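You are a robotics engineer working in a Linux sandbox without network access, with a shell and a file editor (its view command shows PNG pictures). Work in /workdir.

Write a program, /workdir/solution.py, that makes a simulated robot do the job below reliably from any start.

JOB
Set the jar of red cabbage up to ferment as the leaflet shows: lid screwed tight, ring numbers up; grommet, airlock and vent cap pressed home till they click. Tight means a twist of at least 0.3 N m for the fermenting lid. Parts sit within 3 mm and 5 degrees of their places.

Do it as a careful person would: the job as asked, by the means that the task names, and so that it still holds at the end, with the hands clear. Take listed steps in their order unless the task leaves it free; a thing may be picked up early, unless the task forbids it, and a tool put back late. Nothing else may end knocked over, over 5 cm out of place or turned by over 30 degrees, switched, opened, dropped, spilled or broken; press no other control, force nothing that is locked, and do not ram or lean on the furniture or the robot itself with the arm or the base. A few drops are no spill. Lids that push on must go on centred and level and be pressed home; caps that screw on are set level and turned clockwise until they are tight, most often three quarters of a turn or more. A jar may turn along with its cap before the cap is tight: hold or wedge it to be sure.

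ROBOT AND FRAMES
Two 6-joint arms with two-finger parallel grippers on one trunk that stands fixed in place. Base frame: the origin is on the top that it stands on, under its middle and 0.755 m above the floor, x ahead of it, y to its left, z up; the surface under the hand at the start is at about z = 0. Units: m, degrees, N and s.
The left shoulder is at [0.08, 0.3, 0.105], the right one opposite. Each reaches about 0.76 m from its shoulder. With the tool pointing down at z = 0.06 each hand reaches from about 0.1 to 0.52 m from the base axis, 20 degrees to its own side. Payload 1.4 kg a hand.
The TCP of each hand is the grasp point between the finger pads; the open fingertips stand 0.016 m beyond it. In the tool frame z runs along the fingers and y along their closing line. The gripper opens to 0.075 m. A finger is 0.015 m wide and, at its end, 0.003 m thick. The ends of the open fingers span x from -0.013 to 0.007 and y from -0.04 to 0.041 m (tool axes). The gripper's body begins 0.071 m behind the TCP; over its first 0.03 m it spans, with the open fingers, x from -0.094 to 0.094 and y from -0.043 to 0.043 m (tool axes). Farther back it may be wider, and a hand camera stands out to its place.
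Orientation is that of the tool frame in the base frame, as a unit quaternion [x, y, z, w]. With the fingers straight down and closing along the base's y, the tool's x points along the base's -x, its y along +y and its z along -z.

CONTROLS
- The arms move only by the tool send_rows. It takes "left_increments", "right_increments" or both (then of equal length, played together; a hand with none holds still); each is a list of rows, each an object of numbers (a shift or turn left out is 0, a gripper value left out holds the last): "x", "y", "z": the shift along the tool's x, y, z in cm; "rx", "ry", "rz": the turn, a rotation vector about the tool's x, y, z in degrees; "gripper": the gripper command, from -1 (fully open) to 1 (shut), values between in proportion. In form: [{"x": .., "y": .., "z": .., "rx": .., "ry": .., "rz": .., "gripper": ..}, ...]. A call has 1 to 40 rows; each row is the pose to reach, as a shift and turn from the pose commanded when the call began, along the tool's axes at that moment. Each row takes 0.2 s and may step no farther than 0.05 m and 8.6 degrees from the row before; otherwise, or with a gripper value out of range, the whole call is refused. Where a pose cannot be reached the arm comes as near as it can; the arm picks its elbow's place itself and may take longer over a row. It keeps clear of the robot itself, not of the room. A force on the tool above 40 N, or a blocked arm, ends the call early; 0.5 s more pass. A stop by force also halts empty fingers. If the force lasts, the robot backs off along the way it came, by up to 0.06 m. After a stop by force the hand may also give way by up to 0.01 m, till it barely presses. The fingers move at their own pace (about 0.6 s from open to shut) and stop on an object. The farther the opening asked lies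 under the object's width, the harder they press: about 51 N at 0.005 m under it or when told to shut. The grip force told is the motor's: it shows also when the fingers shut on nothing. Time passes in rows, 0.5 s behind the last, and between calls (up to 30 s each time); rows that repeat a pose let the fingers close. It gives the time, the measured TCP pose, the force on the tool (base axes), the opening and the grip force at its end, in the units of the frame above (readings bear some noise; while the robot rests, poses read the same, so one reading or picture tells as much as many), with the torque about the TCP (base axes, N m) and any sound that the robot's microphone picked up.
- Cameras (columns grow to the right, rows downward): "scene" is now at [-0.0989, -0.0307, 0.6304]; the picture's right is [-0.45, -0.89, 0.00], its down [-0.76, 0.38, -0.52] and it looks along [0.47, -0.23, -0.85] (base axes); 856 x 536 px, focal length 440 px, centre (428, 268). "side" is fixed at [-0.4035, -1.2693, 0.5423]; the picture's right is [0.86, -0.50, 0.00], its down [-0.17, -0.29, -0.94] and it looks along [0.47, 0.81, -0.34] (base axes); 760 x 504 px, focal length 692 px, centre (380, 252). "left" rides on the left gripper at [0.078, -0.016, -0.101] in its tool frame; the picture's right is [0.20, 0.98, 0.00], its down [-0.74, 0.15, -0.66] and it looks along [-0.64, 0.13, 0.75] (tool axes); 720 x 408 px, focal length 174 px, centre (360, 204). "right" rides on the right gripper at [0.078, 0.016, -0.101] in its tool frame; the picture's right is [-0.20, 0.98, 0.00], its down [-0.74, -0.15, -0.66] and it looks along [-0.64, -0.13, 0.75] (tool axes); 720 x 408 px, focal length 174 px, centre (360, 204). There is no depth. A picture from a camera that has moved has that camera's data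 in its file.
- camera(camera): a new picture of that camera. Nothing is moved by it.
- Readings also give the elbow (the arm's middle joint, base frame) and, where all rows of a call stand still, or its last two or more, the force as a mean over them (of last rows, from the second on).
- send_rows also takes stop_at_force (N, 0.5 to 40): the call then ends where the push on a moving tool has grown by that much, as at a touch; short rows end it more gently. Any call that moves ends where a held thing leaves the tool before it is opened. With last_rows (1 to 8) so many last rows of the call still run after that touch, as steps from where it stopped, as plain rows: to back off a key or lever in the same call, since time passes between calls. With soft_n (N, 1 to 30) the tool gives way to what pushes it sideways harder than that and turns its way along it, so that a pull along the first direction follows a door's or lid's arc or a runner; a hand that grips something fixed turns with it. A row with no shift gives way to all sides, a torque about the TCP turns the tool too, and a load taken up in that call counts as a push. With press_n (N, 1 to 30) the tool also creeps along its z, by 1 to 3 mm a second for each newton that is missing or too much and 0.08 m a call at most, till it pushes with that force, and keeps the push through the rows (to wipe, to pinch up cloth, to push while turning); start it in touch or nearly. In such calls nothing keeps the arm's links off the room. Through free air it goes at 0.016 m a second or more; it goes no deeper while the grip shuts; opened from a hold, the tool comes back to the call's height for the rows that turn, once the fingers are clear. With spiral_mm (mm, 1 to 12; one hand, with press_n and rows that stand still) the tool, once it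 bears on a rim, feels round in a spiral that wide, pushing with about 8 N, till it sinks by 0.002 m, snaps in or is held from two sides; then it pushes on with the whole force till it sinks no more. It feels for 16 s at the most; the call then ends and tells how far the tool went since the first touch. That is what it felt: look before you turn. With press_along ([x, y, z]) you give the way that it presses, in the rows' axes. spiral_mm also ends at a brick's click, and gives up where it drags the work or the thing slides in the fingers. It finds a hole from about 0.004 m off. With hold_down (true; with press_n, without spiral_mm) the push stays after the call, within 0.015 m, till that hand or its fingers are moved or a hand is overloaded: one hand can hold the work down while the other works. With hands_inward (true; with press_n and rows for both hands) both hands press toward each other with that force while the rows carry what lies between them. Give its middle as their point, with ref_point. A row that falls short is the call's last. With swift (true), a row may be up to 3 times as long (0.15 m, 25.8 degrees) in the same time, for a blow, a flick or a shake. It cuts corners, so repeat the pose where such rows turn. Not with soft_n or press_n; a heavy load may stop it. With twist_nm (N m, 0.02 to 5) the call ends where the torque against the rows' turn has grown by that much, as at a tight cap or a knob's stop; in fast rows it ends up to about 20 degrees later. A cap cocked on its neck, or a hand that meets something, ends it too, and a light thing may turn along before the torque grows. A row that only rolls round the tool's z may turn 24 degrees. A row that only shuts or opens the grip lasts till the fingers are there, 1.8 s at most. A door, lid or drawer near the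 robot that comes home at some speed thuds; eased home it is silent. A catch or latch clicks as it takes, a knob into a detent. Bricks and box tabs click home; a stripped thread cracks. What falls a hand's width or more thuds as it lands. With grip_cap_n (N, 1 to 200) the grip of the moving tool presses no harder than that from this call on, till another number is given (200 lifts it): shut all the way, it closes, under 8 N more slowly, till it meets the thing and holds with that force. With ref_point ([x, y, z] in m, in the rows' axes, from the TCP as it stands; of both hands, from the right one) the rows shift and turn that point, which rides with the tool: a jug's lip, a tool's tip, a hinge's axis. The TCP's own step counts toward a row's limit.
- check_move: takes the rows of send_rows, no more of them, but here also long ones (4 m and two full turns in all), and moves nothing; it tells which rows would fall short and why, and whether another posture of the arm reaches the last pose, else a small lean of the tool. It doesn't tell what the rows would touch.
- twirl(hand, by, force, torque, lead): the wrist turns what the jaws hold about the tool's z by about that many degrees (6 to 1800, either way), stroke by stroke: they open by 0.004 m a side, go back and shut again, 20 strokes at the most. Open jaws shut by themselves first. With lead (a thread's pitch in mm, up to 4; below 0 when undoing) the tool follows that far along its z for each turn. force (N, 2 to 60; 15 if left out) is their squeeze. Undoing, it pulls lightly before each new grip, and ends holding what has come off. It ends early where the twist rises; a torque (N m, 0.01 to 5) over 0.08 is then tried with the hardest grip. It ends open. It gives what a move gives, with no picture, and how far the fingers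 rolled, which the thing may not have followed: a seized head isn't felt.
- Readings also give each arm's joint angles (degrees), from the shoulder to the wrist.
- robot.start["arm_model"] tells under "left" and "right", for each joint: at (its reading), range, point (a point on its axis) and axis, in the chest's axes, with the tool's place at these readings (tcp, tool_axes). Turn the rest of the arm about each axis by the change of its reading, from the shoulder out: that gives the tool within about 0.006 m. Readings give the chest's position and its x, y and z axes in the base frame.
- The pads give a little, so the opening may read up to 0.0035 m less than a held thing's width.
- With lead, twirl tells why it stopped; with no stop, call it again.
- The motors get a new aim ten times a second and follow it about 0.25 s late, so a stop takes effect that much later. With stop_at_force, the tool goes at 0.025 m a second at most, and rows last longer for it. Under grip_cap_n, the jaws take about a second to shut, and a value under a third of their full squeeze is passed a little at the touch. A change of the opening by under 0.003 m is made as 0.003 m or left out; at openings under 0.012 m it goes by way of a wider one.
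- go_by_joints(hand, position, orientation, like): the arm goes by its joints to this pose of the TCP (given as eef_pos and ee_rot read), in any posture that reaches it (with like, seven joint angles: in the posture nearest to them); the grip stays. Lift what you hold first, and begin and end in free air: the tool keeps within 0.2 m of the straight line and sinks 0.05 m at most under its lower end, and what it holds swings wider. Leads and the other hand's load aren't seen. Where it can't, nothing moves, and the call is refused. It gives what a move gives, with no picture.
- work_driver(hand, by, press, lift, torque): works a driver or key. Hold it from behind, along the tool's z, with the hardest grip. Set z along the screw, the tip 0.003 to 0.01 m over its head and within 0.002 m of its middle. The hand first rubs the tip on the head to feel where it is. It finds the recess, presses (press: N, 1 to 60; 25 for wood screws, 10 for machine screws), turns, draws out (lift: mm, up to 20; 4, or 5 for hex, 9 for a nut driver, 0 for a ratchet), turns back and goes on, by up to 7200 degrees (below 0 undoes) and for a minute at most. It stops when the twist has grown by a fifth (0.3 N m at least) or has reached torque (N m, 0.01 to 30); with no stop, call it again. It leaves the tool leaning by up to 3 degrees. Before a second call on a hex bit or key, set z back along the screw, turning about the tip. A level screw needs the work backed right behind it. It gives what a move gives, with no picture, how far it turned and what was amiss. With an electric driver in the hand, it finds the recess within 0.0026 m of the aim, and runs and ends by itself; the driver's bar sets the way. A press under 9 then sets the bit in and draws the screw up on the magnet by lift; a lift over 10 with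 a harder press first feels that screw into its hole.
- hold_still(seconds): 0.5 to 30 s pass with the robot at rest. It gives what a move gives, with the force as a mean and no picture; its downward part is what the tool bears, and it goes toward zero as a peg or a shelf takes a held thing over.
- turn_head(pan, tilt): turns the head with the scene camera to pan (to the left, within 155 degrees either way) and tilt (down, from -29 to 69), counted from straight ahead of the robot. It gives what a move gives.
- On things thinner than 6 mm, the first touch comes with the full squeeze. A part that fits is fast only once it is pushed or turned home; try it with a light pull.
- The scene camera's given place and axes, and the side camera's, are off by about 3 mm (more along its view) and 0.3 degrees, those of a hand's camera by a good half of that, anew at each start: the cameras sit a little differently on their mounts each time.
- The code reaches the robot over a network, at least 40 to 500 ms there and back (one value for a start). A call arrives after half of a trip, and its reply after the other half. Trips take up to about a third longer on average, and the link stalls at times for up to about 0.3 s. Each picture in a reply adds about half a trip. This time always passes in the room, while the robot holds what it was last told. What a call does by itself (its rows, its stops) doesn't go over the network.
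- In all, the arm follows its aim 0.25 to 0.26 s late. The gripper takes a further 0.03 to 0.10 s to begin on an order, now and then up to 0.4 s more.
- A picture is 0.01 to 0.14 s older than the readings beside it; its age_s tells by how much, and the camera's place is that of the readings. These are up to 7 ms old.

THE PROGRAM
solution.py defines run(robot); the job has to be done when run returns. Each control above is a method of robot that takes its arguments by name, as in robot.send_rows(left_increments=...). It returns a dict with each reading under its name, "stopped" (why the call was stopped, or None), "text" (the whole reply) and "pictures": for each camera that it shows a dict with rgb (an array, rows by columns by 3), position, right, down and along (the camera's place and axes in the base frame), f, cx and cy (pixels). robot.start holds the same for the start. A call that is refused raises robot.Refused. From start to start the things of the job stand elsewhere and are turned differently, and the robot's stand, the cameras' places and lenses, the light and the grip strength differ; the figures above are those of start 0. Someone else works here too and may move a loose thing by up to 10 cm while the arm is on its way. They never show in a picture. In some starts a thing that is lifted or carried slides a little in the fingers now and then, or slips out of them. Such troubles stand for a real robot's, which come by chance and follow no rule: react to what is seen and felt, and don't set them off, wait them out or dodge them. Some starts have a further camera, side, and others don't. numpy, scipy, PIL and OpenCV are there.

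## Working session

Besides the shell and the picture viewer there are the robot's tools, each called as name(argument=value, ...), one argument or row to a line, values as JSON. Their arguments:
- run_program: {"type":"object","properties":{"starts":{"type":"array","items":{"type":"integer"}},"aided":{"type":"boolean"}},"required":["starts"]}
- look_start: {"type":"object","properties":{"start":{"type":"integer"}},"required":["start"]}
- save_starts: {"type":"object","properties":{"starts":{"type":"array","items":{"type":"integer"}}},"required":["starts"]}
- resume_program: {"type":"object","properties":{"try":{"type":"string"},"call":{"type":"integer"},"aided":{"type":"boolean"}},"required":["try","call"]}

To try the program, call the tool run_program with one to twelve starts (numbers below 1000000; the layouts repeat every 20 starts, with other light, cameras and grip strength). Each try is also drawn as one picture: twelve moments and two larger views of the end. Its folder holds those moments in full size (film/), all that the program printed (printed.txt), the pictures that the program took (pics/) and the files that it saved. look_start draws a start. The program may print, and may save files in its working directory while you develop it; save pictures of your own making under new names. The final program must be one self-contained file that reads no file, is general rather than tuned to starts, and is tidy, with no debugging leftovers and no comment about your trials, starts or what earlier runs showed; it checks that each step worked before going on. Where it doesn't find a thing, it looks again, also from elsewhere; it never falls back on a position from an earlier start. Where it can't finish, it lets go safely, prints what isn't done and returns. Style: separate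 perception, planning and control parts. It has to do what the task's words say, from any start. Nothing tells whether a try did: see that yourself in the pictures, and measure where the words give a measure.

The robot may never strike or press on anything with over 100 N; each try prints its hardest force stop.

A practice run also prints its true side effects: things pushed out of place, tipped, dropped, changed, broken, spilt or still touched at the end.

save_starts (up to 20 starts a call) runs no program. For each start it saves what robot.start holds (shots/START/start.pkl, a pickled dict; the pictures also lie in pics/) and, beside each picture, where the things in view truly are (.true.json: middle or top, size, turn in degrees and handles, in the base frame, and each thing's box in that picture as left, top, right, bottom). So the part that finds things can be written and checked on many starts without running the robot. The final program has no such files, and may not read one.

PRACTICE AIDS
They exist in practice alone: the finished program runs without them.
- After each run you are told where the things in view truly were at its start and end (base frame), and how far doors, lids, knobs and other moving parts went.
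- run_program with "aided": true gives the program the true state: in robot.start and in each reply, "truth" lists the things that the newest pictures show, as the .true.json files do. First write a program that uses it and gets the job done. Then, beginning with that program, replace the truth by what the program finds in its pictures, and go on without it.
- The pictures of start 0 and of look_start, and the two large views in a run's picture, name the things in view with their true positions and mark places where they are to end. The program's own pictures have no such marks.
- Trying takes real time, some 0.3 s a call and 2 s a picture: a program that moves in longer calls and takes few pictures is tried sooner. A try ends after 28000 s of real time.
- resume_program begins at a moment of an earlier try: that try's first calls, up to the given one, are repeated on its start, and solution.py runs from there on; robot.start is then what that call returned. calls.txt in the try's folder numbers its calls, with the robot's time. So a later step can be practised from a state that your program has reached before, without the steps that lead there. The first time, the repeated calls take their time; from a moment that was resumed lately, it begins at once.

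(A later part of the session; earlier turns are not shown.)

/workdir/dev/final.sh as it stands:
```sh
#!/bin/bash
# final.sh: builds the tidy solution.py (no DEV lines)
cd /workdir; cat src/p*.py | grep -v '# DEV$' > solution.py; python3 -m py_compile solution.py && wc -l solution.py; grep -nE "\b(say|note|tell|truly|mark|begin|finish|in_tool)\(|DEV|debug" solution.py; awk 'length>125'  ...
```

```bash
cd /workdir && cp -r src dev/src_042 && dev/final.sh && sed -n 1,420p solution.py
```

```text
3007 solution.py
0
"""Sets a jar of red cabbage up to ferment, in the order of its leaflet.

The file has five parts: geometry, models (of the things and the robot), perception, planning
and control. The job itself is put together from them at the end.

Lengths are in metres and angles in radians, except in tables marked mm. The world frame has its
origin on the table under the middle of the board, x across the board and z up.
"""
import copy
import functools
import itertools

import cv2
import numpy as np
from scipy.linalg import block_diag
from scipy.sparse.csgraph import dijkstra
from scipy.spatial import ConvexHull
from scipy.spatial.transform import Rotation

# ======================================================================================
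# Geometry
# ======================================================================================

MM = 1e-3
DEG = np.pi / 180
UP = np.array([0.0, 0.0, 1.0])
X, Y, Z = 0, 1, 2
TURNS = np.arange(72) * 5 * DEG


def norm(v):
    return np.linalg.norm(v, axis=-1)


def unit(v):
    return v / (norm(v)[..., None] + 1e-12)


def dot(a, b):
    return (a * b).sum(-1)


def angle_between(a, b):
    return np.arccos(np.clip(dot(unit(a), unit(b)), -1, 1))


def pose(place=(0, 0, 0), axes=np.eye(3)):
    """4 x 4 pose(s) from a place and a rotation matrix."""
    place, axes = np.asarray(place, float), np.asarray(axes, float)
    out = np.zeros(np.broadcast_shapes(place.shape[:-1], axes.shape[:-2]) + (4, 4))
    out[..., :3, :3], out[..., :3, 3], out[..., 3, 3] = axes, place, 1
    return out


def turn(axis, angle):
    """Pose(s) of a turn about the X, Y or Z axis."""
    i, j = (axis + 1) % 3, (axis + 2) % 3
    out = np.zeros(np.shape(angle) + (4, 4))
    out[..., axis, axis] = out[..., 3, 3] = 1
    out[..., i, i] = out[..., j, j] = np.cos(angle)
    out[..., j, i] = np.sin(angle)
    out[..., i, j] = -out[..., j, i]
    return out


def inverse(T):
    axes = np.swapaxes(T[..., :3, :3], -1, -2)
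    return pose(-(axes @ T[..., :3, 3:])[..., 0], axes)


def apply(T, points):
    """Points (n x 3) carried by one pose or by each of many."""
    return np.asarray(points, float) @ np.swapaxes(T[..., :3, :3], -1, -2) + T[..., None, :3, 3]


def spin(vector):
    """Rotation matrix of a rotation vector."""
    return cv2.Rodrigues(np.asarray(vector, float))[0]


def spin_vector(axes):
    return Rotation.from_matrix(axes).as_rotvec()


def nudged(T, step):
    """A pose shifted by step[:3] and turned about its own origin by step[3:], in world axes."""
    return pose(T[:3, 3] + step[:3], spin(step[3:]) @ T[:3, :3])


def difference(A, B):
    """The step that nudges pose B to pose A."""
    return np.r_[A[:3, 3] - B[:3, 3], spin_vector(A[:3, :3] @ B[:3, :3].T)]


def carried(lever):
    """The matrix that turns a step of a body into the step of a frame that rides on it, a lever away."""
    rates = np.eye(6)
    rates[:3, 3:] = np.cross(lever, np.eye(3))
    return rates


def in_axes_of(T):
    """The matrix that turns a step along a pose's own axes into one along the world's."""
    return np.kron(np.eye(2), T[:3, :3])


def along_axis(place, axis):
    """A pose whose z is the given axis and whose y is level."""
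    axis = unit(np.asarray(axis, float))
    side = np.cross(UP, axis)
    side = unit(side) if norm(side) > 1e-6 else np.array([0.0, 1.0, 0.0])
    return pose(place, np.c_[np.cross(side, axis), side, axis])


def grid(*values):
    """Every combination of the values, as one flat array for each."""
    return [a.ravel() for a in np.meshgrid(*values, indexing="ij")]


def circle(radius, spacing):
    """Angles that divide a circle into arcs of about a length."""
    return np.linspace(0, 2 * np.pi, max(14, int(2 * np.pi * radius / spacing)), endpoint=False)


def spread_of(place, tilt):
    """The covariance of a pose from the spread of its place and of its tilt."""
    return np.diag(np.r_[np.broadcast_to(place, 3), np.broadcast_to(tilt, 3)] ** 2)


def robust_weight(residual, scale):
    return 1 / (1 + (residual / scale) ** 2) ** 2


class Block:
    """A convex body, kept as its corners and the planes that bound it."""

    def __init__(self, corners, planes=None):
        self.corners = np.asarray(corners, float)
        if planes is None:
            planes = np.unique(np.round(ConvexHull(self.corners).equations, 6), axis=0)
        self.planes = planes

    @classmethod
    def box(cls, xs, ys, zs):
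        """From its spans in mm."""
        return cls(np.transpose(grid(xs, ys, zs)) * MM)

    @classmethod
    def drum(cls, x, y, radius, zs):
        """An upright cylinder, in mm."""
        around, z = grid(np.arange(10) * np.pi / 5, zs)
        return cls(np.c_[x + radius * np.cos(around), y + radius * np.sin(around), z] * MM)

    def moved(self, T):
        return Block(apply(T, self.corners), self.planes @ inverse(T))

    def grown(self, margin):
        return Block(self.corners, self.planes - (0, 0, 0, margin))

    def distance(self, points):
        """How far points lie outside; near the corners it errs on the short side."""
        return (points @ self.planes[:, :3].T + self.planes[:, 3]).max(-1)

    def hides(self, eye, points):
        """Which points lie behind the body as seen from the eye."""
        height = self.planes[:, :3] @ eye + self.planes[:, 3]
        rate = (points - eye) @ self.planes[:, :3].T
        crossing = -height / np.where(np.abs(rate) < 1e-12, 1e-12, rate)
        enter = np.where(rate < 0, crossing, 0).max(-1)
        leave = np.where(rate < 0, 1, crossing).min(-1)
        return enter < leave


# ======================================================================================
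# Models: the board and what is fixed to it
# ======================================================================================

BOARD_HALF = np.array([120, 310]) * MM
BOARD_TOP = 12 * MM
BOARD_COLOUR = np.array([110.0, 122.0, 106.0])
JAR_RIM = 136 * MM
WORK_AREA = np.array([330, 640]) * MM
LEAFLET_FACE = np.array([(266.8, -140, 3.3), (266.8, 280.4, 3.3), (418.1, 280.4, 265.6), (418.1, -140, 265.6)]) * MM

BOARD = Block.box((-120, 120), (-310, 310), (-10, 12))
HOLDER = Block.box((-56, 56), (-56, 56), (0, 38))
CABBAGE = Block.box((-44, 44), (-44, 44), (12, 86))
GLASS = Block.drum(0, 0, 50, (80, 138))
SOCKETS = [Block.drum(50, -120, 17, (0, 32)), Block.drum(-69, -201, 15, (0, 20))]
BACKDROP = [Block.box((258, 700), (-900, 900), (0, 130)), Block.box((300, 700), (-900, 900), (0, 450))]
LEAFLET_STAND = Block(np.r_[LEAFLET_FACE, LEAFLET_FACE + (0.1, 0, 0)])
SCREENS = [BOARD.grown(-2 * MM), LEAFLET_STAND]


def ground(points, inset=0.0):
    """The height of board or table under some points."""
    inside = (BOARD_HALF - np.abs(points[..., :2])).min(-1) - inset
    return BOARD_TOP * np.clip(inside / (1.5 * MM), 0, 1)


def board_edges(eye):
    """Lines (from, to, side on which it is darker) that can be seen from the eye whatever the
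    stage of the job: the outlines of board, holder and leaflet."""
    lines = []
    for k, sign in zip(*grid((X, Y), (-1, 1))):
        out, run = np.eye(3)[k] * sign, np.eye(3)[1 - k]
        if eye @ out > BOARD_HALF[k]:
            middle, dark = out * (BOARD_HALF[k] - 0.4 * MM) + 11.2 * MM * UP, out - UP
        else:
            middle = out * (BOARD_HALF[k] - 2.4 * MM) + 10 * MM * UP
            dark = unit(np.cross(eye - middle, run))
            dark *= np.sign(dark @ out)
            middle += 2 * MM * dark
        lines.append((middle - run * BOARD_HALF[1 - k], middle + run * BOARD_HALF[1 - k], dark))
        if eye @ out > 70 * MM:
            middle = (55.6 * out + 36.6 * UP) * MM
            lines.append((middle - run * 52 * MM, middle + run * 52 * MM, out - UP))
    for a, b in zip(LEAFLET_FACE, np.roll(LEAFLET_FACE, -1, 0)):
        lines.append((a, b, unit(a + b - 2 * LEAFLET_FACE.mean(0))))
    return lines


# ======================================================================================
# Models: the parts
# ======================================================================================

class Shape:
    """A solid of revolution, given by its section (radius, height in mm; anticlockwise).
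    Its frame lies on its axis at half its height, with z toward the end that is to be on top."""

    def __init__(self, section):
        section = np.array(section, float) * MM
        self.radius, self.height = section.max(0)
        self.section = section - (0, self.height / 2)
        self.reach = norm(self.section).max()
        self.normals = unit(np.roll(self.section, -1, 0) - self.section)[:, ::-1] * (1, -1)
        self.cell = 0.25 * MM
        self.filled = np.zeros((int(self.radius / self.cell) + 3, int(self.height / self.cell) + 5), np.uint8)
        cv2.fillPoly(self.filled, [np.round(section[:, ::-1] / self.cell + (2, 0)).astype(np.int32)], 1)
        self.outlines = {}
        around, k = grid(np.arange(12) * np.pi / 6, np.flatnonzero(section[:, 0] > 0))
        self.corners = self.revolve(self.section[k], around)
        self.spacing = np.clip(self.reach / 11, 1.2 * MM, 3.5 * MM)
        rings = np.concatenate([np.linspace(a, b, int(norm(b - a) / self.spacing) + 1, endpoint=False)
                                for a, b in zip(self.section, np.roll(self.section, -1, 0))])
        self.surface = np.concatenate([self.revolve(ring, circle(ring[0], self.spacing)) for ring in rings])
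        radii, heights = np.nonzero(self.filled)
        self.centre_of_mass = UP * ((np.average(heights, weights=radii) - 2) * self.cell - self.height / 2)

    @staticmethod
    def revolve(in_section, around):
        radius, height = np.moveaxis(np.asarray(in_section), -1, 0)
        return np.stack(np.broadcast_arrays(radius * np.cos(around), radius * np.sin(around), height), -1)

    def contains(self, points):
        i = np.minimum(norm(points[..., :2]) / self.cell + 0.5, self.filled.shape[0] - 1).astype(int)
        j = np.clip((points[..., 2] + self.height / 2) / self.cell + 2.5, 0, self.filled.shape[1] - 1).astype(int)
        return self.filled[i, j] > 0

    def distance(self, points):
        """How far points (in the shape's frame) lie outside the solid."""
        flat = np.stack([norm(points[..., :2]), points[..., 2]], -1)[..., None, :] - self.section
        sides = np.roll(self.section, -1, 0) - self.section
        share = np.clip(dot(flat, sides) / dot(sides, sides), 0, 1)
        return norm(flat - share[..., None] * sides).min(-1) * np.where(self.contains(points), -1, 1)

    def outline(self, T, eye):
        """The edges that show from the eye when the shape has pose T: their points, runs and outward
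        directions in the world, and which of them lie against the background."""
        local = apply(inverse(T), [eye])[0]
        key = (round(np.arctan2(local[2], norm(local[:2])) / (2 * DEG)), round(np.log(norm(local)) / 0.15))
        if key not in self.outlines:
            self.outlines[key] = self.trace(self.revolve(
                np.exp(key[1] * 0.15) * np.array([np.cos(key[0] * 2 * DEG), np.sin(key[0] * 2 * DEG)]), 0))
        points, runs, outs, outer = self.outlines[key]
        T = T @ turn(Z, np.arctan2(local[1], local[0]))
        return apply(T, points), runs @ T[:3, :3].T, outs @ T[:3, :3].T, outer

    def trace(self, eye):
        """Rims and flanks as seen from an eye in the shape's x-z plane."""
        found = []
        for i, (corner, normal) in enumerate(zip(self.section, self.normals)):
            before, after = self.normals[i - 1], self.section[(i + 1) % len(self.section)]
            if corner[0] > 0 and before[0] * normal[1] - before[1] * normal[0] > 0:
                around = circle(corner[0], self.spacing)
                points = self.revolve(corner, around)
                faces = sum(dot(self.revolve(n, around), eye - points) > 0 for n in (before, normal))
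                sharp = (faces == 1) | ((faces == 2) & (before @ normal < 0.5))
                found.append([a[sharp] for a in (points, self.revolve((1, 0), around + np.pi / 2),
                                                 self.revolve(unit(before + normal), around), faces == 1)])
            grazing = (normal @ corner - normal[1] * eye[2]) / (normal[0] * eye[0] + 1e-12)
            if normal[0] > 0.05 and abs(grazing) < 1:
                count = max(1, int(norm(after - corner) / self.spacing))
                share, around = grid((np.arange(count) + 0.5) / count, np.arccos(grazing) * np.array([-1, 1]))
                found.append([self.revolve(corner + share[:, None] * (after - corner), around),
                              self.revolve(unit(after - corner), around), self.revolve(normal, around), share > 0])
        points, runs, outs, rims = (np.concatenate(column) for column in zip(*found))
        rays = unit(eye - points)[:, None] * np.arange(0, 2 * self.reach, 0.8 * MM)[:, None]
        hidden = self.contains((points + 0.6 * MM * outs)[:, None] + rays).any(1)
        outer = rims & ~self.contains((points + 1.5 * MM * outs)[:, None] - rays).any(1)
        return [a[~hidden] for a in (points, runs, outs, outer)]


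class Solid:
    """A shape at a pose; it serves wherever a Block does."""

    def __init__(self, shape, T):
        self.shape, self.T = shape, T
        self.corners = apply(T, shape.corners)

    def moved(self, T):
        return Solid(self.shape, T @ self.T)

    def distance(self, points):
        local = apply(inverse(self.T), points)
        distance = norm(local) - self.shape.reach
        near = distance < 30 * MM
        distance[near] = self.shape.distance(local[near])
        return distance

    def hides(self, eye, points):
        eye, points = apply(inverse(self.T), [eye])[0], apply(inverse(self.T), points)
        rays, reach = unit(points - eye), self.shape.reach
        near = norm(np.cross(rays, eye)) < reach
        lengths = -dot(rays[near], eye)[:, None] + np.arange(-reach, reach, 1 * MM)
        inside = self.shape.contains(eye + rays[near, None] * lengths[..., None])
        near[near] = (inside & (lengths < norm(points[near] - eye)[:, None])).any(1)
        return near


class Colour:
    """A range of colours: middle and spread of log(red/green), log(blue/green) and log(brightness),
    and how the first two drift with the third."""

    def __init__(self, middle, spread, drift):
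        self.middle = np.float32(middle)
        self.whiten = np.float32(np.array([(1, 0, 0), (0, 1, 0), (-drift[0], -drift[1], 1)]) / spread)

    @staticmethod
    def of(rgb):
        red, green, blue = np.moveaxis(np.maximum(rgb, 0) + 6, -1, 0)
        return np.log(np.stack([red / green, blue / green, (red + green + blue) / 360], -1))

    def misfit(self, colours):
        return np.square((colours - self.middle) @ self.whiten) @ np.ones(3, np.float32)


GROUNDS = (Colour((-0.09, -0.16, -0.3), (0.022, 0.03, 0.35), (-0.06, 0.11)),
           Colour((0.43, -0.35, -0.95), (0.1, 0.11, 0.4), (-0.2, 0.12)))


class Part:
    """What is known of a part beforehand. `rests` are the tilts of its axis (degrees) at which it can
    lie still, each with a handicap for being unusual. `waists` are the stretches by which it can be
    carried (width, from and to; in mm). Its weight is in newtons."""

    def __init__(self, name, section, colour, rests, waists, weight=0.1):
        self.name, self.shape, self.colour, self.weight = name, Shape(section), colour, weight
        self.rests = {tilt * DEG: handicap for tilt, handicap in rests.items()}
        self.waists = np.array(waists) * MM


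PLATE = Part("press plate", [(0, 0), (35.1, 0), (35.1, 2.6), (6.2, 2.6), (6.2, 42), (0, 42)],
             Colour((-0.41, -0.72, -0.5), (0.065, 0.11, 0.4), (0.08, 0.34)),
             {0: 0, 126: 0.05}, [(12.4, 22, 40)])
WEIGHT = Part("stoneware weight", [(7.1, 0), (33, 0), (33, 12.5), (12.9, 12.5), (12.9, 31), (7.1, 31)],
              Colour((0.115, -0.325, -0.15), (0.03, 0.036, 0.35), (-0.06, 0.14)),
              {0: 0, 90: 0.08, 137: 0.05, 180: 0.08}, [(25.8, 17, 29), (66, 2, 11)], 1.1)
LID = Part("fermenting lid", [(7.2, 16), (41.5, 16), (41.5, 0), (44.9, 0), (44.9, 19), (21.5, 19), (21.5, 37.7),
                              (15.8, 37.7), (15.8, 49), (7.2, 49)],
           Colour((0.04, -0.12, 0.05), (0.027, 0.032, 0.33), (-0.06, 0.11)),
           {0: 0, 141: 0.05, 180: 0.08}, [(45, 23, 37), (31.6, 39, 48)], 0.35)
RING = Part("day counter ring", [(16.55, 0), (25.9, 0), (25.9, 10), (16.55, 10)],
            Colour((-0.39, 0.35, -0.6), (0.13, 0.11, 0.55), (0.21, -0.12)), {0: 0, 90: 0.12}, [(51.8, 0, 10)])
GROMMET = Part("grommet", [(4.6, 0), (6.2, 0), (6.2, 9.5), (11.6, 9.5), (11.6, 17), (4.6, 17)],
               Colour((0.05, -0.085, -1.6), (0.05, 0.055, 0.38), (-0.04, 0.04)),
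               {0: 0, 60: 0.06, 90: 0.03, 180: 0.06}, [(23.2, 9.5, 17), (12.4, 0, 7)])
AIRLOCK = Part("airlock", [(0, 0), (2.3, 0), (3.9, 2.7), (3.9, 14.8), (8.2, 14.8), (8.2, 19.4), (15, 26.2), (15, 77),
                           (14, 77), (14, 30), (0, 30)],
               Colour((-0.04, -0.05, 0.3), (0.03, 0.027, 0.24), (-0.03, 0.06)),
               {90: 0, 180: 0.08}, [(30, 28, 74), (7.8, 2, 9)])
FLOAT = Part("airlock float", [(0, 26.5), (7.4, 26.5), (7.4, 0), (9.8, 0), (9.8, 28), (0, 28)],
             Colour((0.245, -1.25, -0.35), (0.055, 0.25, 0.45), (-0.04, 0.16)), {0: 0, 90: 0.03}, [(19.8, 3, 25)])
CAP = Part("vent cap", [(0, 8), (16.5, 8), (16.5, 0), (19.1, 0), (19.1, 11), (0, 11)],
           Colour((1.0, -0.2, -0.65), (0.22, 0.07, 0.5), (-0.11, 0.14)), {0: 0, 90: 0.12}, [(38.2, 0, 11)])
PARTS = (PLATE, RING, CAP, FLOAT, WEIGHT, LID, AIRLOCK, GROMMET)
ROLLERS = (GROMMET, AIRLOCK, FLOAT)
JAR = Part("jar", [(38.1, 0), (39.6, 0), (39.6, 2.2), (38.1, 2.2)],
           Colour((0.02, -0.09, 0.15), (0.07, 0.05, 0.3), (0, 0.05)), {}, [])
JAR_WALL = Solid(Shape([(37.5, 0), (54, 0), (54, 30), (41, 38), (40, 52), (37.5, 52)]), pose((0, 0, 111 * MM)))


class Step:
    """How a part is held and where it goes. Lengths are given in mm.

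    `width` is the part's where it is gripped, with the fingertips one of the heights `tips` over its
    foot, and `crown` the opening at which both fingertips bear on its top. `entry` and `seat` are the
    heights of its foot over the foot of its base where the two begin to overlap and where it is home.
    `bore` is the radius on which they fit, below zero if the part goes into its base and not over
    it, and `play` the gap between them.
    """

    def __init__(self, part, base, finish, width, tips, crown, leans, squeeze, entry, seat, bore, play):
        self.part, self.base, self.finish = part, base, finish
        self.tips, self.leans, self.squeeze = np.array(tips) * MM, np.array(leans) * DEG, squeeze
        self.width, self.crown, self.entry, self.seat = np.array([width, crown, entry, seat]) * MM
        self.bore, self.play = bore * MM, play * MM

    def goal(self, base_pose, height):
        """The part's pose with its foot at a height over the foot of its base."""
        return base_pose @ pose((0, 0, height + (self.part.shape.height - self.base.shape.height) / 2))

    def offset(self, base_pose, part_pose):
        """Where the part's foot is, in the axes of its base and from the foot of that."""
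        foot = apply(inverse(base_pose) @ part_pose, [(0, 0, -self.part.shape.height / 2)])[0]
        return foot + (0, 0, self.base.shape.height / 2)

    def engaged(self, base_pose, part_pose):
        """Whether the part has gone into its base, or over it."""
        offset = self.offset(base_pose, part_pose)
```

View /workdir/runs/042_start178/film.png

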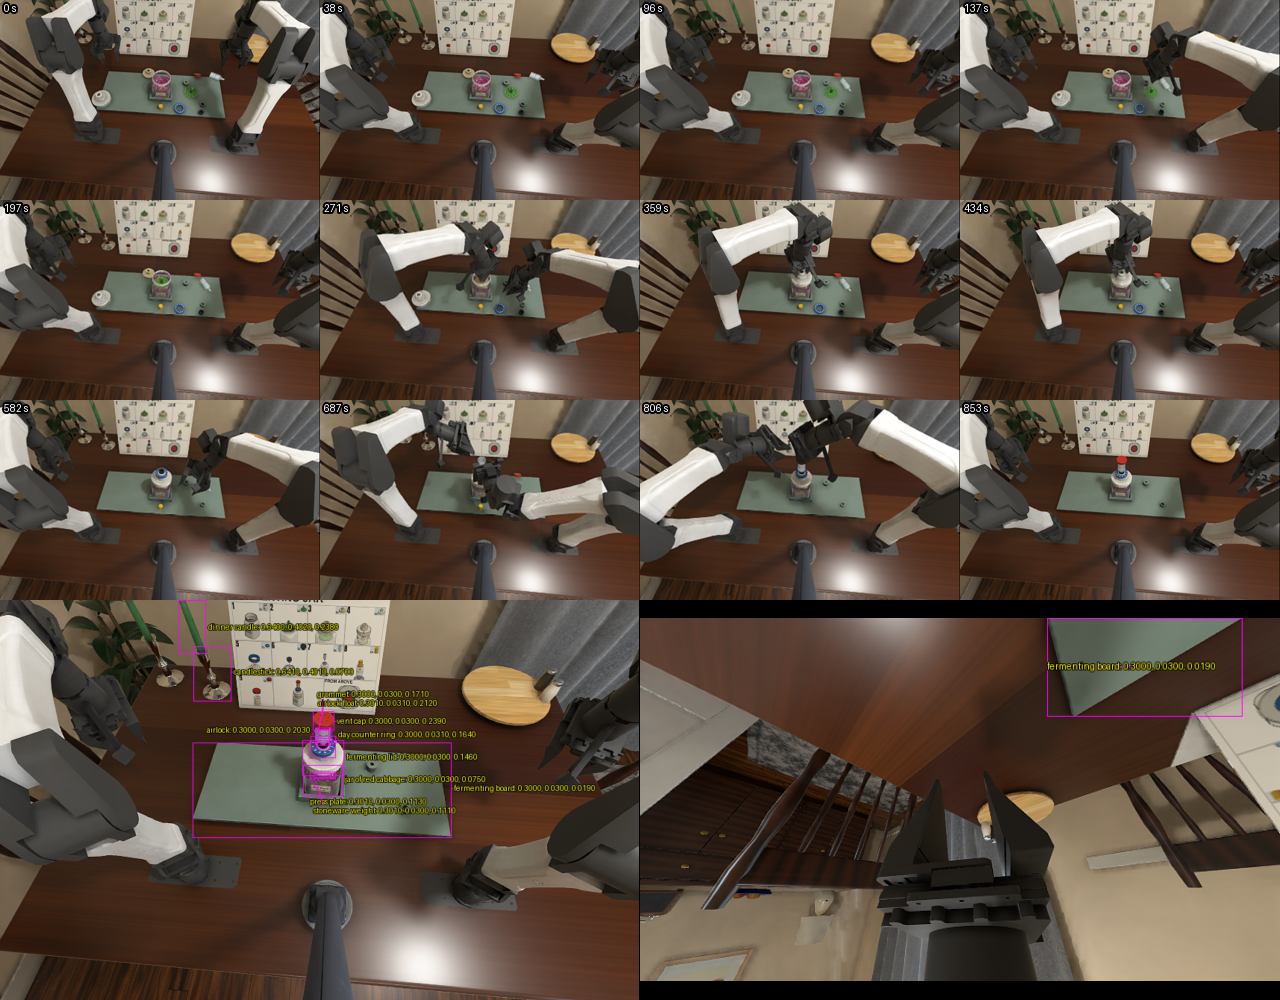

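run_program(
  starts=[300,301,302,305,306,308,309,310,311,312,313,314],
  aided=false,
)

```text
start 300: the program ran to its end; ended at 818 s after 426 calls; force stops 0; side effects: none; picture: runs/043_start300/film.png
truly, at the start (base frame, m): press plate middle [0.163, 0.039, 0.029], turned 141.0 degrees; stoneware weight middle [0.359, -0.071, 0.028], turned 69.0 degrees; day counter ring middle [0.288, -0.486, 0.015], turned 140.0 degrees; airlock float middle [0.201, -0.357, 0.026], turned -103.0 degrees; fermenting lid middle [0.305, 0.135, 0.037], turned -39.0 degrees; grommet middle [0.221, -0.143, 0.021], turned 6.0 degrees; airlock middle [0.246, -0.627, 0.016], turned -76.0 degrees; vent cap middle [0.426, -0.2, 0.015], turned -26.0 degrees; jar of red cabbage middle [0.3, -0.17, 0.075], turned -90.0 degrees; fermenting board middle [0.3, -0.17, 0.019], turned -90.0 degrees; candlestick middle [0.648, 0.203, 0.07], turned -88.0 degrees; dinner candle middle [0.647, 0.204, 0.238], turned 97.0 degrees; candlestick middle [0.685, 0.363, 0.07], turned -95.0 degrees; dinner candle middle [0.684, 0.365, 0.238], turned 89.0 degrees; leaflet middle [0.665, -0.1, 0.133], turned -90.0 degrees; serving turntable middle [0.58, -0.618, 0.022], turned to -0.0 degrees (shut 0.0, open 360.0)
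truly, at the end (base frame, m): press plate middle [0.298, -0.171, 0.113], turned 2.0 degrees; stoneware weight middle [0.298, -0.17, 0.111], turned 94.0 degrees; day counter ring middle [0.3, -0.17, 0.165], turned -123.0 degrees; airlock float middle [0.299, -0.171, 0.212], turned 13.0 degrees; fermenting lid middle [0.3, -0.17, 0.146], turned 170.0 degrees; grommet middle [0.3, -0.17, 0.171], turned 37.0 degrees; airlock middle [0.3, -0.17, 0.203], turned -7.0 degrees; vent cap middle [0.3, -0.17, 0.239], turned -17.0 degrees; jar of red cabbage middle [0.3, -0.17, 0.075], turned -94.0 degrees; fermenting board middle [0.3, -0.17, 0.019], turned -90.0 degrees; serving turntable middle [0.58, -0.618, 0.022], turned to -0.0 degrees (shut 0.0, open 360.0); dinner candle middle [0.684, 0.365, 0.238], turned 89.0 degrees; dinner candle middle [0.647, 0.204, 0.238], turned 97.0 degrees
truly, parts that move: serving turntable turns from 0 (shut) to 360 (open) degrees: -0 at the start, -0 to -0 on the way, -0 at the end

start 301: the program ran to its end; ended at 878 s after 467 calls; force stops 0; side effects: none; picture: runs/043_start301/film.png
truly, at the start (base frame, m): press plate middle [0.199, 0.048, 0.033], turned -81.0 degrees; stoneware weight middle [0.404, 0.101, 0.028], turned 124.0 degrees; day counter ring middle [0.297, -0.27, 0.017], turned 18.0 degrees; airlock float middle [0.201, -0.288, 0.026], turned 96.0 degrees; fermenting lid middle [0.232, 0.204, 0.037], turned 37.0 degrees; grommet middle [0.286, -0.198, 0.021], turned -130.0 degrees; airlock middle [0.4, -0.219, 0.028], turned -162.0 degrees; vent cap middle [0.214, -0.349, 0.018], turned 71.0 degrees; jar of red cabbage middle [0.3, -0.07, 0.075], turned -90.0 degrees; fermenting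 board middle [0.3, -0.07, 0.019], turned -90.0 degrees; candlestick middle [0.693, 0.319, 0.07], turned -79.0 degrees; dinner candle middle [0.693, 0.32, 0.238], turned 105.0 degrees; candlestick middle [0.678, 0.48, 0.07], turned -92.0 degrees; dinner candle middle [0.678, 0.482, 0.238], turned 93.0 degrees; leaflet middle [0.665, 0.0, 0.133], turned -90.0 degrees; serving turntable middle [0.644, -0.636, 0.022], turned to -0.0 degrees (shut 0.0, open 360.0)
truly, at the end (base frame, m): press plate middle [0.302, -0.071, 0.113], turned -106.0 degrees; stoneware weight middle [0.301, -0.071, 0.111], turned 88.0 degrees; day counter ring middle [0.3, -0.07, 0.164], turned 48.0 degrees; airlock float middle [0.302, -0.07, 0.212], turned 113.0 degrees; fermenting lid middle [0.3, -0.07, 0.146], turned -122.0 degrees; grommet middle [0.3, -0.07, 0.171], turned -97.0 degrees; airlock middle [0.3, -0.07, 0.203], turned -150.0 degrees; vent cap middle [0.3, -0.07, 0.239], turned -170.0 degrees; jar of red cabbage middle [0.3, -0.07, 0.075], turned -95.0 degrees; fermenting board middle [0.3, -0.07, 0.019], turned -90.0 degrees; dinner candle middle [0.678, 0.482, 0.238], turned 93.0 degrees
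truly, parts that move: serving turntable turns from 0 (shut) to 360 (open) degrees: -0 at the start, -0 to -0 on the way, -0 at the end

start 302: the program ran to its end; ended at 662 s after 444 calls; force stops 0; side effects: none; picture: runs/043_start302/film.png
truly, at the start (base frame, m): press plate middle [0.443, 0.018, 0.028], turned -7.0 degrees; stoneware weight middle [0.402, 0.161, 0.028], turned -66.0 degrees; day counter ring middle [0.382, -0.223, 0.017], turned 83.0 degrees; airlock float middle [0.181, -0.026, 0.026], turned -6.0 degrees; fermenting lid middle [0.221, 0.323, 0.037], turned -179.0 degrees; grommet middle [0.256, -0.263, 0.021], turned 170.0 degrees; airlock middle [0.285, -0.187, 0.028], turned -110.0 degrees; vent cap middle [0.26, -0.058, 0.018], turned -128.0 degrees; serving turntable middle [0.614, -0.414, 0.022], turned to -0.0 degrees (shut 0.0, open 360.0); jar of red cabbage middle [0.3, 0.03, 0.075], turned -90.0 degrees; candlestick middle [0.667, 0.4, 0.07], turned -90.0 degrees; fermenting board middle [0.3, 0.03, 0.019], turned -90.0 degrees; dinner candle middle [0.667, 0.402, 0.238], turned 94.0 degrees; salt shaker middle [0.605, -0.523, 0.06], turned -82.0 degrees; leaflet middle [0.665, 0.1, 0.133], turned -90.0 degrees; pepper shaker middle [0.656, -0.515, 0.06], turned -82.0 degrees
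truly, at the end (base frame, m): press plate middle [0.3, 0.03, 0.113], turned 0.0 degrees; stoneware weight middle [0.3, 0.03, 0.111], turned -103.0 degrees; day counter ring middle [0.301, 0.03, 0.164], turned 125.0 degrees; airlock float middle [0.302, 0.03, 0.212], turned 17.0 degrees; fermenting lid middle [0.3, 0.03, 0.146], turned 50.0 degrees; grommet middle [0.3, 0.03, 0.171], turned 163.0 degrees; airlock middle [0.3, 0.03, 0.203], turned -104.0 degrees; vent cap middle [0.3, 0.03, 0.239], turned -146.0 degrees; salt shaker middle [0.605, -0.523, 0.06], turned -82.0 degrees; serving turntable middle [0.614, -0.414, 0.022], turned to -0.0 degrees (shut 0.0, open 360.0); jar of red cabbage middle [0.3, 0.03, 0.075], turned -93.0 degrees; dinner candle middle [0.667, 0.402, 0.238], turned 94.0 degrees; fermenting board middle [0.3, 0.03, 0.019], turned -90.0 degrees; pepper shaker middle [0.656, -0.515, 0.06], turned -82.0 degrees
truly, parts that move: serving turntable turns from 0 (shut) to 360 (open) degrees: -0 at the start, -0 to -0 on the way, -0 at the end

start 305: the program ran to its end; ended at 852 s after 433 calls; force stops 0; side effects: none; picture: runs/043_start305/film.png
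truly, at the start (base frame, m): press plate middle [0.196, 0.001, 0.033], turned -179.0 degrees; stoneware weight middle [0.386, 0.029, 0.028], turned -73.0 degrees; day counter ring middle [0.394, -0.088, 0.017], turned 97.0 degrees; airlock float middle [0.436, -0.2, 0.014], turned 12.0 degrees; fermenting lid middle [0.255, 0.192, 0.037], turned -103.0 degrees; grommet middle [0.161, -0.135, 0.009], turned -174.0 degrees; airlock middle [0.327, -0.25, 0.028], turned 39.0 degrees; vent cap middle [0.266, -0.298, 0.018], turned 178.0 degrees; jar of red cabbage middle [0.3, -0.07, 0.075], turned -90.0 degrees; fermenting board middle [0.3, -0.07, 0.019], turned -90.0 degrees; candlestick middle [0.675, 0.345, 0.07], turned -96.0 degrees; dinner candle middle [0.675, 0.346, 0.238], turned 88.0 degrees; candlestick middle [0.691, 0.472, 0.07], turned -82.0 degrees; dinner candle middle [0.69, 0.474, 0.238], turned 102.0 degrees; leaflet middle [0.665, 0.0, 0.133], turned -90.0 degrees; serving turntable middle [0.653, -0.59, 0.022], turned to -0.0 degrees (shut 0.0, open 360.0)
truly, at the end (base frame, m): press plate middle [0.3, -0.069, 0.113], turned 178.0 degrees; stoneware weight middle [0.3, -0.07, 0.111], turned -91.0 degrees; day counter ring middle [0.301, -0.07, 0.164], turned 150.0 degrees; airlock float middle [0.301, -0.068, 0.212], turned 55.0 degrees; fermenting lid middle [0.3, -0.07, 0.146], turned 103.0 degrees; grommet middle [0.3, -0.07, 0.171], turned -129.0 degrees; airlock middle [0.3, -0.07, 0.203], turned -66.0 degrees; vent cap middle [0.3, -0.07, 0.239], turned -91.0 degrees; jar of red cabbage middle [0.3, -0.07, 0.075], turned -94.0 degrees; fermenting board middle [0.3, -0.07, 0.019], turned -90.0 degrees; dinner candle middle [0.675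, 0.346, 0.238], turned 88.0 degrees; dinner candle middle [0.69, 0.474, 0.238], turned 102.0 degrees
truly, parts that move: serving turntable turns from 0 (shut) to 360 (open) degrees: -0 at the start, -0 to -0 on the way, -0 at the end

start 306: the program ran to its end; ended at 835 s after 446 calls; force stops 0; side effects: none; picture: runs/043_start306/film.png
truly, at the start (base frame, m): press plate middle [0.133, 0.166, 0.033], turned 6.0 degrees; stoneware weight middle [0.39, 0.106, 0.023], turned 62.0 degrees; day counter ring middle [0.159, -0.265, 0.017], turned -23.0 degrees; airlock float middle [0.225, -0.231, 0.026], turned 130.0 degrees; fermenting lid middle [0.263, 0.305, 0.034], turned 54.0 degrees; grommet middle [0.384, -0.107, 0.011], turned 106.0 degrees; airlock middle [0.253, -0.124, 0.028], turned 120.0 degrees; vent cap middle [0.323, -0.283, 0.018], turned -134.0 degrees; candlestick middle [0.617, 0.379, 0.07], turned -106.0 degrees; dinner candle middle [0.617, 0.38, 0.238], turned 78.0 degrees; jar of red cabbage middle [0.25, -0.02, 0.075], turned -90.0 degrees; leaflet middle [0.615, 0.05, 0.133], turned -90.0 degrees; fermenting board middle [0.25, -0.02, 0.019], turned -90.0 degrees; candlestick middle [0.629, 0.519, 0.07], turned -103.0 degrees; dinner candle middle [0.629, 0.52, 0.238], turned 81.0 degrees; serving turntable middle [0.585, -0.609, 0.022], turned to -0.0 degrees (shut 0.0, open 360.0)
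truly, at the end (base frame, m): press plate middle [0.25, -0.019, 0.113], turned -57.0 degrees; stoneware weight middle [0.25, -0.02, 0.111], turned 14.0 degrees; day counter ring middle [0.25, -0.02, 0.164], turned -109.0 degrees; airlock float middle [0.251, -0.019, 0.212], turned 125.0 degrees; fermenting lid middle [0.25, -0.02, 0.146], turned 168.0 degrees; grommet middle [0.25, -0.02, 0.171], turned 108.0 degrees; airlock middle [0.25, -0.02, 0.203], turned -115.0 degrees; vent cap middle [0.25, -0.02, 0.239], turned -91.0 degrees; dinner candle middle [0.617, 0.38, 0.238], turned 78.0 degrees; dinner candle middle [0.629, 0.52, 0.238], turned 81.0 degrees; candlestick middle [0.617, 0.379, 0.07], turned -106.0 degrees; jar of red cabbage middle [0.25, -0.02, 0.075], turned -93.0 degrees; candlestick middle [0.629, 0.519, 0.07], turned -103.0 degrees; serving turntable middle [0.585, -0.609, 0.022], turned to -0.0 degrees (shut 0.0, open 360.0); fermenting board middle [0.25, -0.02, 0.019], turned -90.0 degrees
truly, parts that move: serving turntable turns from 0 (shut) to 360 (open) degrees: -0 at the start, -0 to -0 on the way, -0 at the end

start 308: the program ran to its end; ended at 811 s after 441 calls; force stops 0; side effects: none; picture: runs/043_start308/film.png
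truly, at the start (base frame, m): press plate middle [0.172, 0.162, 0.031], turned -137.0 degrees; stoneware weight middle [0.436, 0.004, 0.024], turned 69.0 degrees; day counter ring middle [0.304, -0.181, 0.017], turned 87.0 degrees; airlock float middle [0.236, -0.297, 0.026], turned -118.0 degrees; fermenting lid middle [0.295, 0.222, 0.037], turned -167.0 degrees; grommet middle [0.38, -0.135, 0.021], turned -121.0 degrees; airlock middle [0.254, 0.03, 0.028], turned 161.0 degrees; vent cap middle [0.381, -0.368, 0.018], turned 59.0 degrees; jar of red cabbage middle [0.3, -0.07, 0.075], turned -90.0 degrees; fermenting board middle [0.3, -0.07, 0.019], turned -90.0 degrees; candlestick middle [0.691, 0.287, 0.07], turned -75.0 degrees; dinner candle middle [0.69, 0.288, 0.238], turned 110.0 degrees; candlestick middle [0.663, 0.463, 0.07], turned -95.0 degrees; dinner candle middle [0.663, 0.464, 0.238], turned 90.0 degrees; leaflet middle [0.665, 0.0, 0.133], turned -90.0 degrees; serving turntable middle [0.662, -0.591, 0.022], turned to -0.0 degrees (shut 0.0, open 360.0)
truly, at the end (base frame, m): press plate middle [0.299, -0.07, 0.113], turned -73.0 degrees; stoneware weight middle [0.299, -0.07, 0.111], turned 42.0 degrees; day counter ring middle [0.301, -0.07, 0.164], turned 128.0 degrees; airlock float middle [0.301, -0.07, 0.212], turned -93.0 degrees; fermenting lid middle [0.3, -0.07, 0.146], turned 22.0 degrees; grommet middle [0.3, -0.07, 0.171], turned 152.0 degrees; airlock middle [0.3, -0.07, 0.203], turned -80.0 degrees; vent cap middle [0.3, -0.07, 0.239], turned 121.0 degrees; jar of red cabbage middle [0.3, -0.07, 0.075], turned -95.0 degrees; fermenting board middle [0.3, -0.07, 0.019], turned -90.0 degrees; dinner candle middle [0.663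, 0.464, 0.238], turned 90.0 degrees
truly, parts that move: serving turntable turns from 0 (shut) to 360 (open) degrees: -0 at the start, -0 to -0 on the way, -0 at the end

start 309: the program ran to its end; ended at 663 s after 414 calls; force stops 0; side effects: none; picture: runs/043_start309/film.png
truly, at the start (base frame, m): press plate middle [0.203, 0.06, 0.033], turned 171.0 degrees; stoneware weight middle [0.445, 0.172, 0.022], turned 83.0 degrees; day counter ring middle [0.246, -0.184, 0.017], turned -170.0 degrees; airlock float middle [0.23, -0.282, 0.026], turned -123.0 degrees; fermenting lid middle [0.281, 0.192, 0.037], turned 143.0 degrees; grommet middle [0.211, -0.076, 0.021], turned -19.0 degrees; airlock middle [0.096, -0.05, 0.016], turned 134.0 degrees; vent cap middle [0.389, -0.085, 0.018], turned -31.0 degrees; candlestick middle [0.63, 0.388, 0.07], turned -96.0 degrees; dinner candle middle [0.63, 0.389, 0.238], turned 88.0 degrees; jar of red cabbage middle [0.3, -0.02, 0.075], turned -90.0 degrees; fermenting board middle [0.3, -0.02, 0.019], turned -90.0 degrees; leaflet middle [0.665, 0.05, 0.133], turned -90.0 degrees; serving turntable middle [0.625, -0.556, 0.022], turned to -0.0 degrees (shut 0.0, open 360.0); candlestick middle [0.682, 0.529, 0.07], turned -88.0 degrees; dinner candle middle [0.682, 0.531, 0.238], turned 96.0 degrees
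truly, at the end (base frame, m): press plate middle [0.3, -0.019, 0.113], turned 152.0 degrees; stoneware weight middle [0.301, -0.019, 0.111], turned 15.0 degrees; day counter ring middle [0.299, -0.02, 0.165], turned 175.0 degrees; airlock float middle [0.3, -0.019, 0.212], turned -99.0 degrees; fermenting lid middle [0.3, -0.02, 0.146], turned -10.0 degrees; grommet middle [0.3, -0.02, 0.171], turned -11.0 degrees; airlock middle [0.3, -0.02, 0.203], turned -17.0 degrees; vent cap middle [0.3, -0.02, 0.239], turned -83.0 degrees; dinner candle middle [0.63, 0.389, 0.238], turned 88.0 degrees; candlestick middle [0.63, 0.388, 0.07], turned -96.0 degrees; jar of red cabbage middle [0.3, -0.02, 0.075], turned -95.0 degrees; serving turntable middle [0.625, -0.556, 0.022], turned to -0.0 degrees (shut 0.0, open 360.0); fermenting board middle [0.3, -0.02, 0.019], turned -90.0 degrees; dinner candle middle [0.682, 0.531, 0.238], turned 96.0 degrees
truly, parts that move: serving turntable turns from 0 (shut) to 360 (open) degrees: -0 at the start, -0 to -0 on the way, -0 at the end

start 310: the program ran to its end; ended at 931 s after 441 calls; force stops 0; side effects: none; picture: runs/043_start310/film.png
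truly, at the start (base frame, m): press plate middle [0.215, 0.167, 0.033], turned 46.0 degrees; stoneware weight middle [0.428, 0.217, 0.026], turned -177.0 degrees; day counter ring middle [0.414, -0.074, 0.017], turned 103.0 degrees; airlock float middle [0.358, -0.249, 0.026], turned 73.0 degrees; fermenting lid middle [0.257, 0.359, 0.033], turned 33.0 degrees; grommet middle [0.367, -0.193, 0.021], turned 6.0 degrees; airlock middle [0.203, 0.011, 0.028], turned -158.0 degrees; vent cap middle [0.258, -0.227, 0.018], turned 131.0 degrees; jar of red cabbage middle [0.3, 0.03, 0.075], turned -90.0 degrees; fermenting board middle [0.3, 0.03, 0.019], turned -90.0 degrees; serving turntable middle [0.642, -0.452, 0.022], turned to -0.0 degrees (shut 0.0, open 360.0); leaflet middle [0.665, 0.1, 0.133], turned -90.0 degrees; candlestick middle [0.674, 0.447, 0.07], turned -92.0 degrees; dinner candle middle [0.673, 0.449, 0.238], turned 93.0 degrees; salt shaker middle [0.635, -0.562, 0.06], turned -80.0 degrees; pepper shaker middle [0.686, -0.553, 0.06], turned -80.0 degrees
truly, at the end (base frame, m): press plate middle [0.3, 0.03, 0.113], turned -14.0 degrees; stoneware weight middle [0.3, 0.03, 0.111], turned 128.0 degrees; day counter ring middle [0.3, 0.03, 0.164], turned 135.0 degrees; airlock float middle [0.301, 0.03, 0.212], turned 108.0 degrees; fermenting lid middle [0.3, 0.03, 0.146], turned 158.0 degrees; grommet middle [0.3, 0.03, 0.171], turned 53.0 degrees; airlock middle [0.3, 0.03, 0.203], turned 82.0 degrees; vent cap middle [0.3, 0.03, 0.239], turned 145.0 degrees; jar of red cabbage middle [0.3, 0.03, 0.075], turned -95.0 degrees; fermenting board middle [0.3, 0.03, 0.019], turned -90.0 degrees; dinner candle middle [0.673, 0.449, 0.238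], turned 93.0 degrees; serving turntable middle [0.642, -0.452, 0.022], turned to -0.0 degrees (shut 0.0, open 360.0); salt shaker middle [0.635, -0.562, 0.06], turned -80.0 degrees
truly, parts that move: serving turntable turns from 0 (shut) to 360 (open) degrees: -0 at the start, -0 to -0 on the way, -0 at the end

start 311: the program ran to its end; ended at 916 s after 474 calls; force stops 0; side effects: none; picture: runs/043_start311/film.png
truly, at the start (base frame, m): press plate middle [0.15, 0.141, 0.033], turned -177.0 degrees; stoneware weight middle [0.385, 0.067, 0.024], turned 161.0 degrees; day counter ring middle [0.376, -0.2, 0.015], turned 75.0 degrees; airlock float middle [0.148, -0.365, 0.026], turned -86.0 degrees; fermenting lid middle [0.25, 0.175, 0.037], turned -90.0 degrees; grommet middle [0.306, -0.242, 0.021], turned -66.0 degrees; airlock middle [0.329, -0.474, 0.016], turned 117.0 degrees; vent cap middle [0.387, -0.324, 0.012], turned -20.0 degrees; candlestick middle [0.596, 0.314, 0.07], turned -115.0 degrees; dinner candle middle [0.597, 0.315, 0.238], turned 70.0 degrees; jar of red cabbage middle [0.25, -0.07, 0.075], turned -90.0 degrees; fermenting board middle [0.25, -0.07, 0.019], turned -90.0 degrees; candlestick middle [0.647, 0.462, 0.07], turned -95.0 degrees; dinner candle middle [0.647, 0.464, 0.238], turned 89.0 degrees; leaflet middle [0.615, 0.0, 0.133], turned -90.0 degrees; serving turntable middle [0.602, -0.625, 0.022], turned to -0.0 degrees (shut 0.0, open 360.0)
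truly, at the end (base frame, m): press plate middle [0.25, -0.07, 0.113], turned 153.0 degrees; stoneware weight middle [0.25, -0.071, 0.111], turned 111.0 degrees; day counter ring middle [0.251, -0.07, 0.164], turned 124.0 degrees; airlock float middle [0.251, -0.069, 0.212], turned 178.0 degrees; fermenting lid middle [0.25, -0.07, 0.146], turned 130.0 degrees; grommet middle [0.25, -0.07, 0.171], turned -27.0 degrees; airlock middle [0.25, -0.07, 0.203], turned -107.0 degrees; vent cap middle [0.25, -0.07, 0.239], turned 33.0 degrees; dinner candle middle [0.597, 0.315, 0.238], turned 70.0 degrees; jar of red cabbage middle [0.25, -0.07, 0.075], turned -95.0 degrees; fermenting board middle [0.25, -0.07, 0.019], turned -90.0 degrees; candlestick middle [0.596, 0.314, 0.07], turned -115.0 degrees; dinner candle middle [0.647, 0.464, 0.238], turned 89.0 degrees; candlestick middle [0.647, 0.462, 0.07], turned -95.0 degrees; serving turntable middle [0.602, -0.625, 0.022], turned to -0.0 degrees (shut 0.0, open 360.0)
truly, parts that move: serving turntable turns from 0 (shut) to 360 (open) degrees: -0 at the start, -0 to -0 on the way, -0 at the end

start 312: the program ran to its end; ended at 751 s after 432 calls; force stops 0; side effects: none; picture: runs/043_start312/film.png
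truly, at the start (base frame, m): press plate middle [0.197, 0.197, 0.033], turned 156.0 degrees; stoneware weight middle [0.418, 0.204, 0.028], turned 61.0 degrees; day counter ring middle [0.213, -0.152, 0.017], turned -95.0 degrees; airlock float middle [0.155, -0.031, 0.01], turned -73.0 degrees; fermenting lid middle [0.253, 0.336, 0.037], turned 95.0 degrees; grommet middle [0.164, 0.077, 0.009], turned 10.0 degrees; airlock middle [0.394, -0.089, 0.028], turned -17.0 degrees; vent cap middle [0.37, -0.172, 0.018], turned 103.0 degrees; jar of red cabbage middle [0.3, 0.13, 0.075], turned -90.0 degrees; fermenting board middle [0.3, 0.13, 0.019], turned -90.0 degrees; serving turntable middle [0.632, -0.371, 0.022], turned to -0.0 degrees (shut 0.0, open 360.0); salt shaker middle [0.593, -0.474, 0.06], turned -98.0 degrees; leaflet middle [0.665, 0.2, 0.133], turned -90.0 degrees; pepper shaker middle [0.644, -0.48, 0.06], turned -98.0 degrees; candlestick middle [0.648, 0.489, 0.07], turned -83.0 degrees; dinner candle middle [0.648, 0.49, 0.238], turned 102.0 degrees
truly, at the end (base frame, m): press plate middle [0.301, 0.129, 0.113], turned 95.0 degrees; stoneware weight middle [0.301, 0.129, 0.111], turned 47.0 degrees; day counter ring middle [0.3, 0.129, 0.164], turned -66.0 degrees; airlock float middle [0.301, 0.128, 0.212], turned 123.0 degrees; fermenting lid middle [0.3, 0.13, 0.146], turned -113.0 degrees; grommet middle [0.3, 0.13, 0.171], turned -1.0 degrees; airlock middle [0.3, 0.13, 0.203], turned -110.0 degrees; vent cap middle [0.3, 0.13, 0.239], turned 131.0 degrees; jar of red cabbage middle [0.3, 0.13, 0.075], turned -94.0 degrees; fermenting board middle [0.3, 0.13, 0.019], turned -90.0 degrees; salt shaker middle [0.593, -0.474,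 0.06], turned -98.0 degrees; dinner candle middle [0.648, 0.49, 0.238], turned 102.0 degrees; serving turntable middle [0.632, -0.371, 0.022], turned to -0.0 degrees (shut 0.0, open 360.0); pepper shaker middle [0.644, -0.48, 0.06], turned -98.0 degrees; candlestick middle [0.648, 0.489, 0.07], turned -83.0 degrees
truly, parts that move: serving turntable turns from 0 (shut) to 360 (open) degrees: -0 at the start, -0 to -0 on the way, -0 at the end

start 313: the program ran to its end; ended at 773 s after 441 calls; force stops 0; side effects: none; picture: runs/043_start313/film.png
truly, at the start (base frame, m): press plate middle [0.184, 0.167, 0.033], turned 11.0 degrees; stoneware weight middle [0.411, 0.105, 0.028], turned 88.0 degrees; day counter ring middle [0.424, -0.322, 0.016], turned 41.0 degrees; airlock float middle [0.321, -0.319, 0.026], turned 51.0 degrees; fermenting lid middle [0.221, 0.063, 0.037], turned -10.0 degrees; grommet middle [0.371, -0.244, 0.021], turned 129.0 degrees; airlock middle [0.444, -0.258, 0.019], turned -90.0 degrees; vent cap middle [0.341, -0.386, 0.015], turned -32.0 degrees; jar of red cabbage middle [0.3, -0.07, 0.075], turned -90.0 degrees; candlestick middle [0.65, 0.319, 0.07], turned -125.0 degrees; dinner candle middle [0.65, 0.32, 0.238], turned 60.0 degrees; fermenting board middle [0.3, -0.07, 0.019], turned -90.0 degrees; candlestick middle [0.638, 0.48, 0.07], turned -96.0 degrees; dinner candle middle [0.638, 0.481, 0.238], turned 89.0 degrees; leaflet middle [0.665, 0.0, 0.133], turned -90.0 degrees; serving turntable middle [0.644, -0.623, 0.022], turned to -0.0 degrees (shut 0.0, open 360.0)
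truly, at the end (base frame, m): press plate middle [0.3, -0.071, 0.113], turned -25.0 degrees; stoneware weight middle [0.299, -0.071, 0.111], turned 59.0 degrees; day counter ring middle [0.3, -0.069, 0.164], turned 58.0 degrees; airlock float middle [0.3, -0.068, 0.212], turned 97.0 degrees; fermenting lid middle [0.3, -0.07, 0.146], turned -160.0 degrees; grommet middle [0.3, -0.07, 0.171], turned 148.0 degrees; airlock middle [0.3, -0.07, 0.203], turned -90.0 degrees; vent cap middle [0.3, -0.07, 0.239], turned 75.0 degrees; jar of red cabbage middle [0.3, -0.07, 0.075], turned -95.0 degrees; dinner candle middle [0.638, 0.481, 0.238], turned 89.0 degrees; fermenting board middle [0.3, -0.07, 0.019], turned -90.0 degrees; dinner candle middle [0.65, 0.32, 0.238], turned 60.0 degrees; candlestick middle [0.638, 0.48, 0.07], turned -96.0 degrees; candlestick middle [0.65, 0.319, 0.07], turned -125.0 degrees
truly, parts that move: serving turntable turns from 0 (shut) to 360 (open) degrees: -0 at the start, -0 to -0 on the way, -0 at the end

start 314: the program ran to its end; ended at 740 s after 457 calls; force stops 0; side effects: none; picture: runs/043_start314/film.png
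truly, at the start (base frame, m): press plate middle [0.245, 0.265, 0.033], turned -90.0 degrees; stoneware weight middle [0.351, 0.36, 0.028], turned 96.0 degrees; day counter ring middle [0.403, 0.112, 0.017], turned 91.0 degrees; airlock float middle [0.307, -0.026, 0.026], turned -169.0 degrees; fermenting lid middle [0.212, 0.367, 0.037], turned 11.0 degrees; grommet middle [0.325, -0.075, 0.021], turned -123.0 degrees; airlock middle [0.262, -0.151, 0.028], turned -4.0 degrees; vent cap middle [0.182, -0.094, 0.018], turned 52.0 degrees; jar of red cabbage middle [0.3, 0.13, 0.075], turned -90.0 degrees; fermenting board middle [0.3, 0.13, 0.019], turned -90.0 degrees; leaflet middle [0.665, 0.2, 0.133], turned -90.0 degrees; serving turntable middle [0.668, -0.46, 0.022], turned to -0.0 degrees (shut 0.0, open 360.0); turntable foot middle [0.668, -0.46, 0.007], turned -87.0 degrees; candlestick middle [0.677, 0.504, 0.07], turned -86.0 degrees; dinner candle middle [0.677, 0.506, 0.238], turned 98.0 degrees; salt shaker middle [0.649, -0.568, 0.06], turned -87.0 degrees
truly, at the end (base frame, m): press plate middle [0.301, 0.13, 0.113], turned -72.0 degrees; stoneware weight middle [0.301, 0.129, 0.111], turned 45.0 degrees; day counter ring middle [0.3, 0.13, 0.164], turned 78.0 degrees; airlock float middle [0.302, 0.13, 0.212], turned -179.0 degrees; fermenting lid middle [0.3, 0.13, 0.146], turned 125.0 degrees; grommet middle [0.3, 0.13, 0.171], turned -109.0 degrees; airlock middle [0.3, 0.13, 0.203], turned 159.0 degrees; vent cap middle [0.3, 0.13, 0.239], turned 132.0 degrees; jar of red cabbage middle [0.3, 0.13, 0.075], turned -95.0 degrees; fermenting board middle [0.3, 0.13, 0.019], turned -90.0 degrees; dinner candle middle [0.677, 0.506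, 0.238], turned 98.0 degrees
truly, parts that move: serving turntable turns from 0 (shut) to 360 (open) degrees: -0 at the start, -0 to -0 on the way, -0 at the end
```

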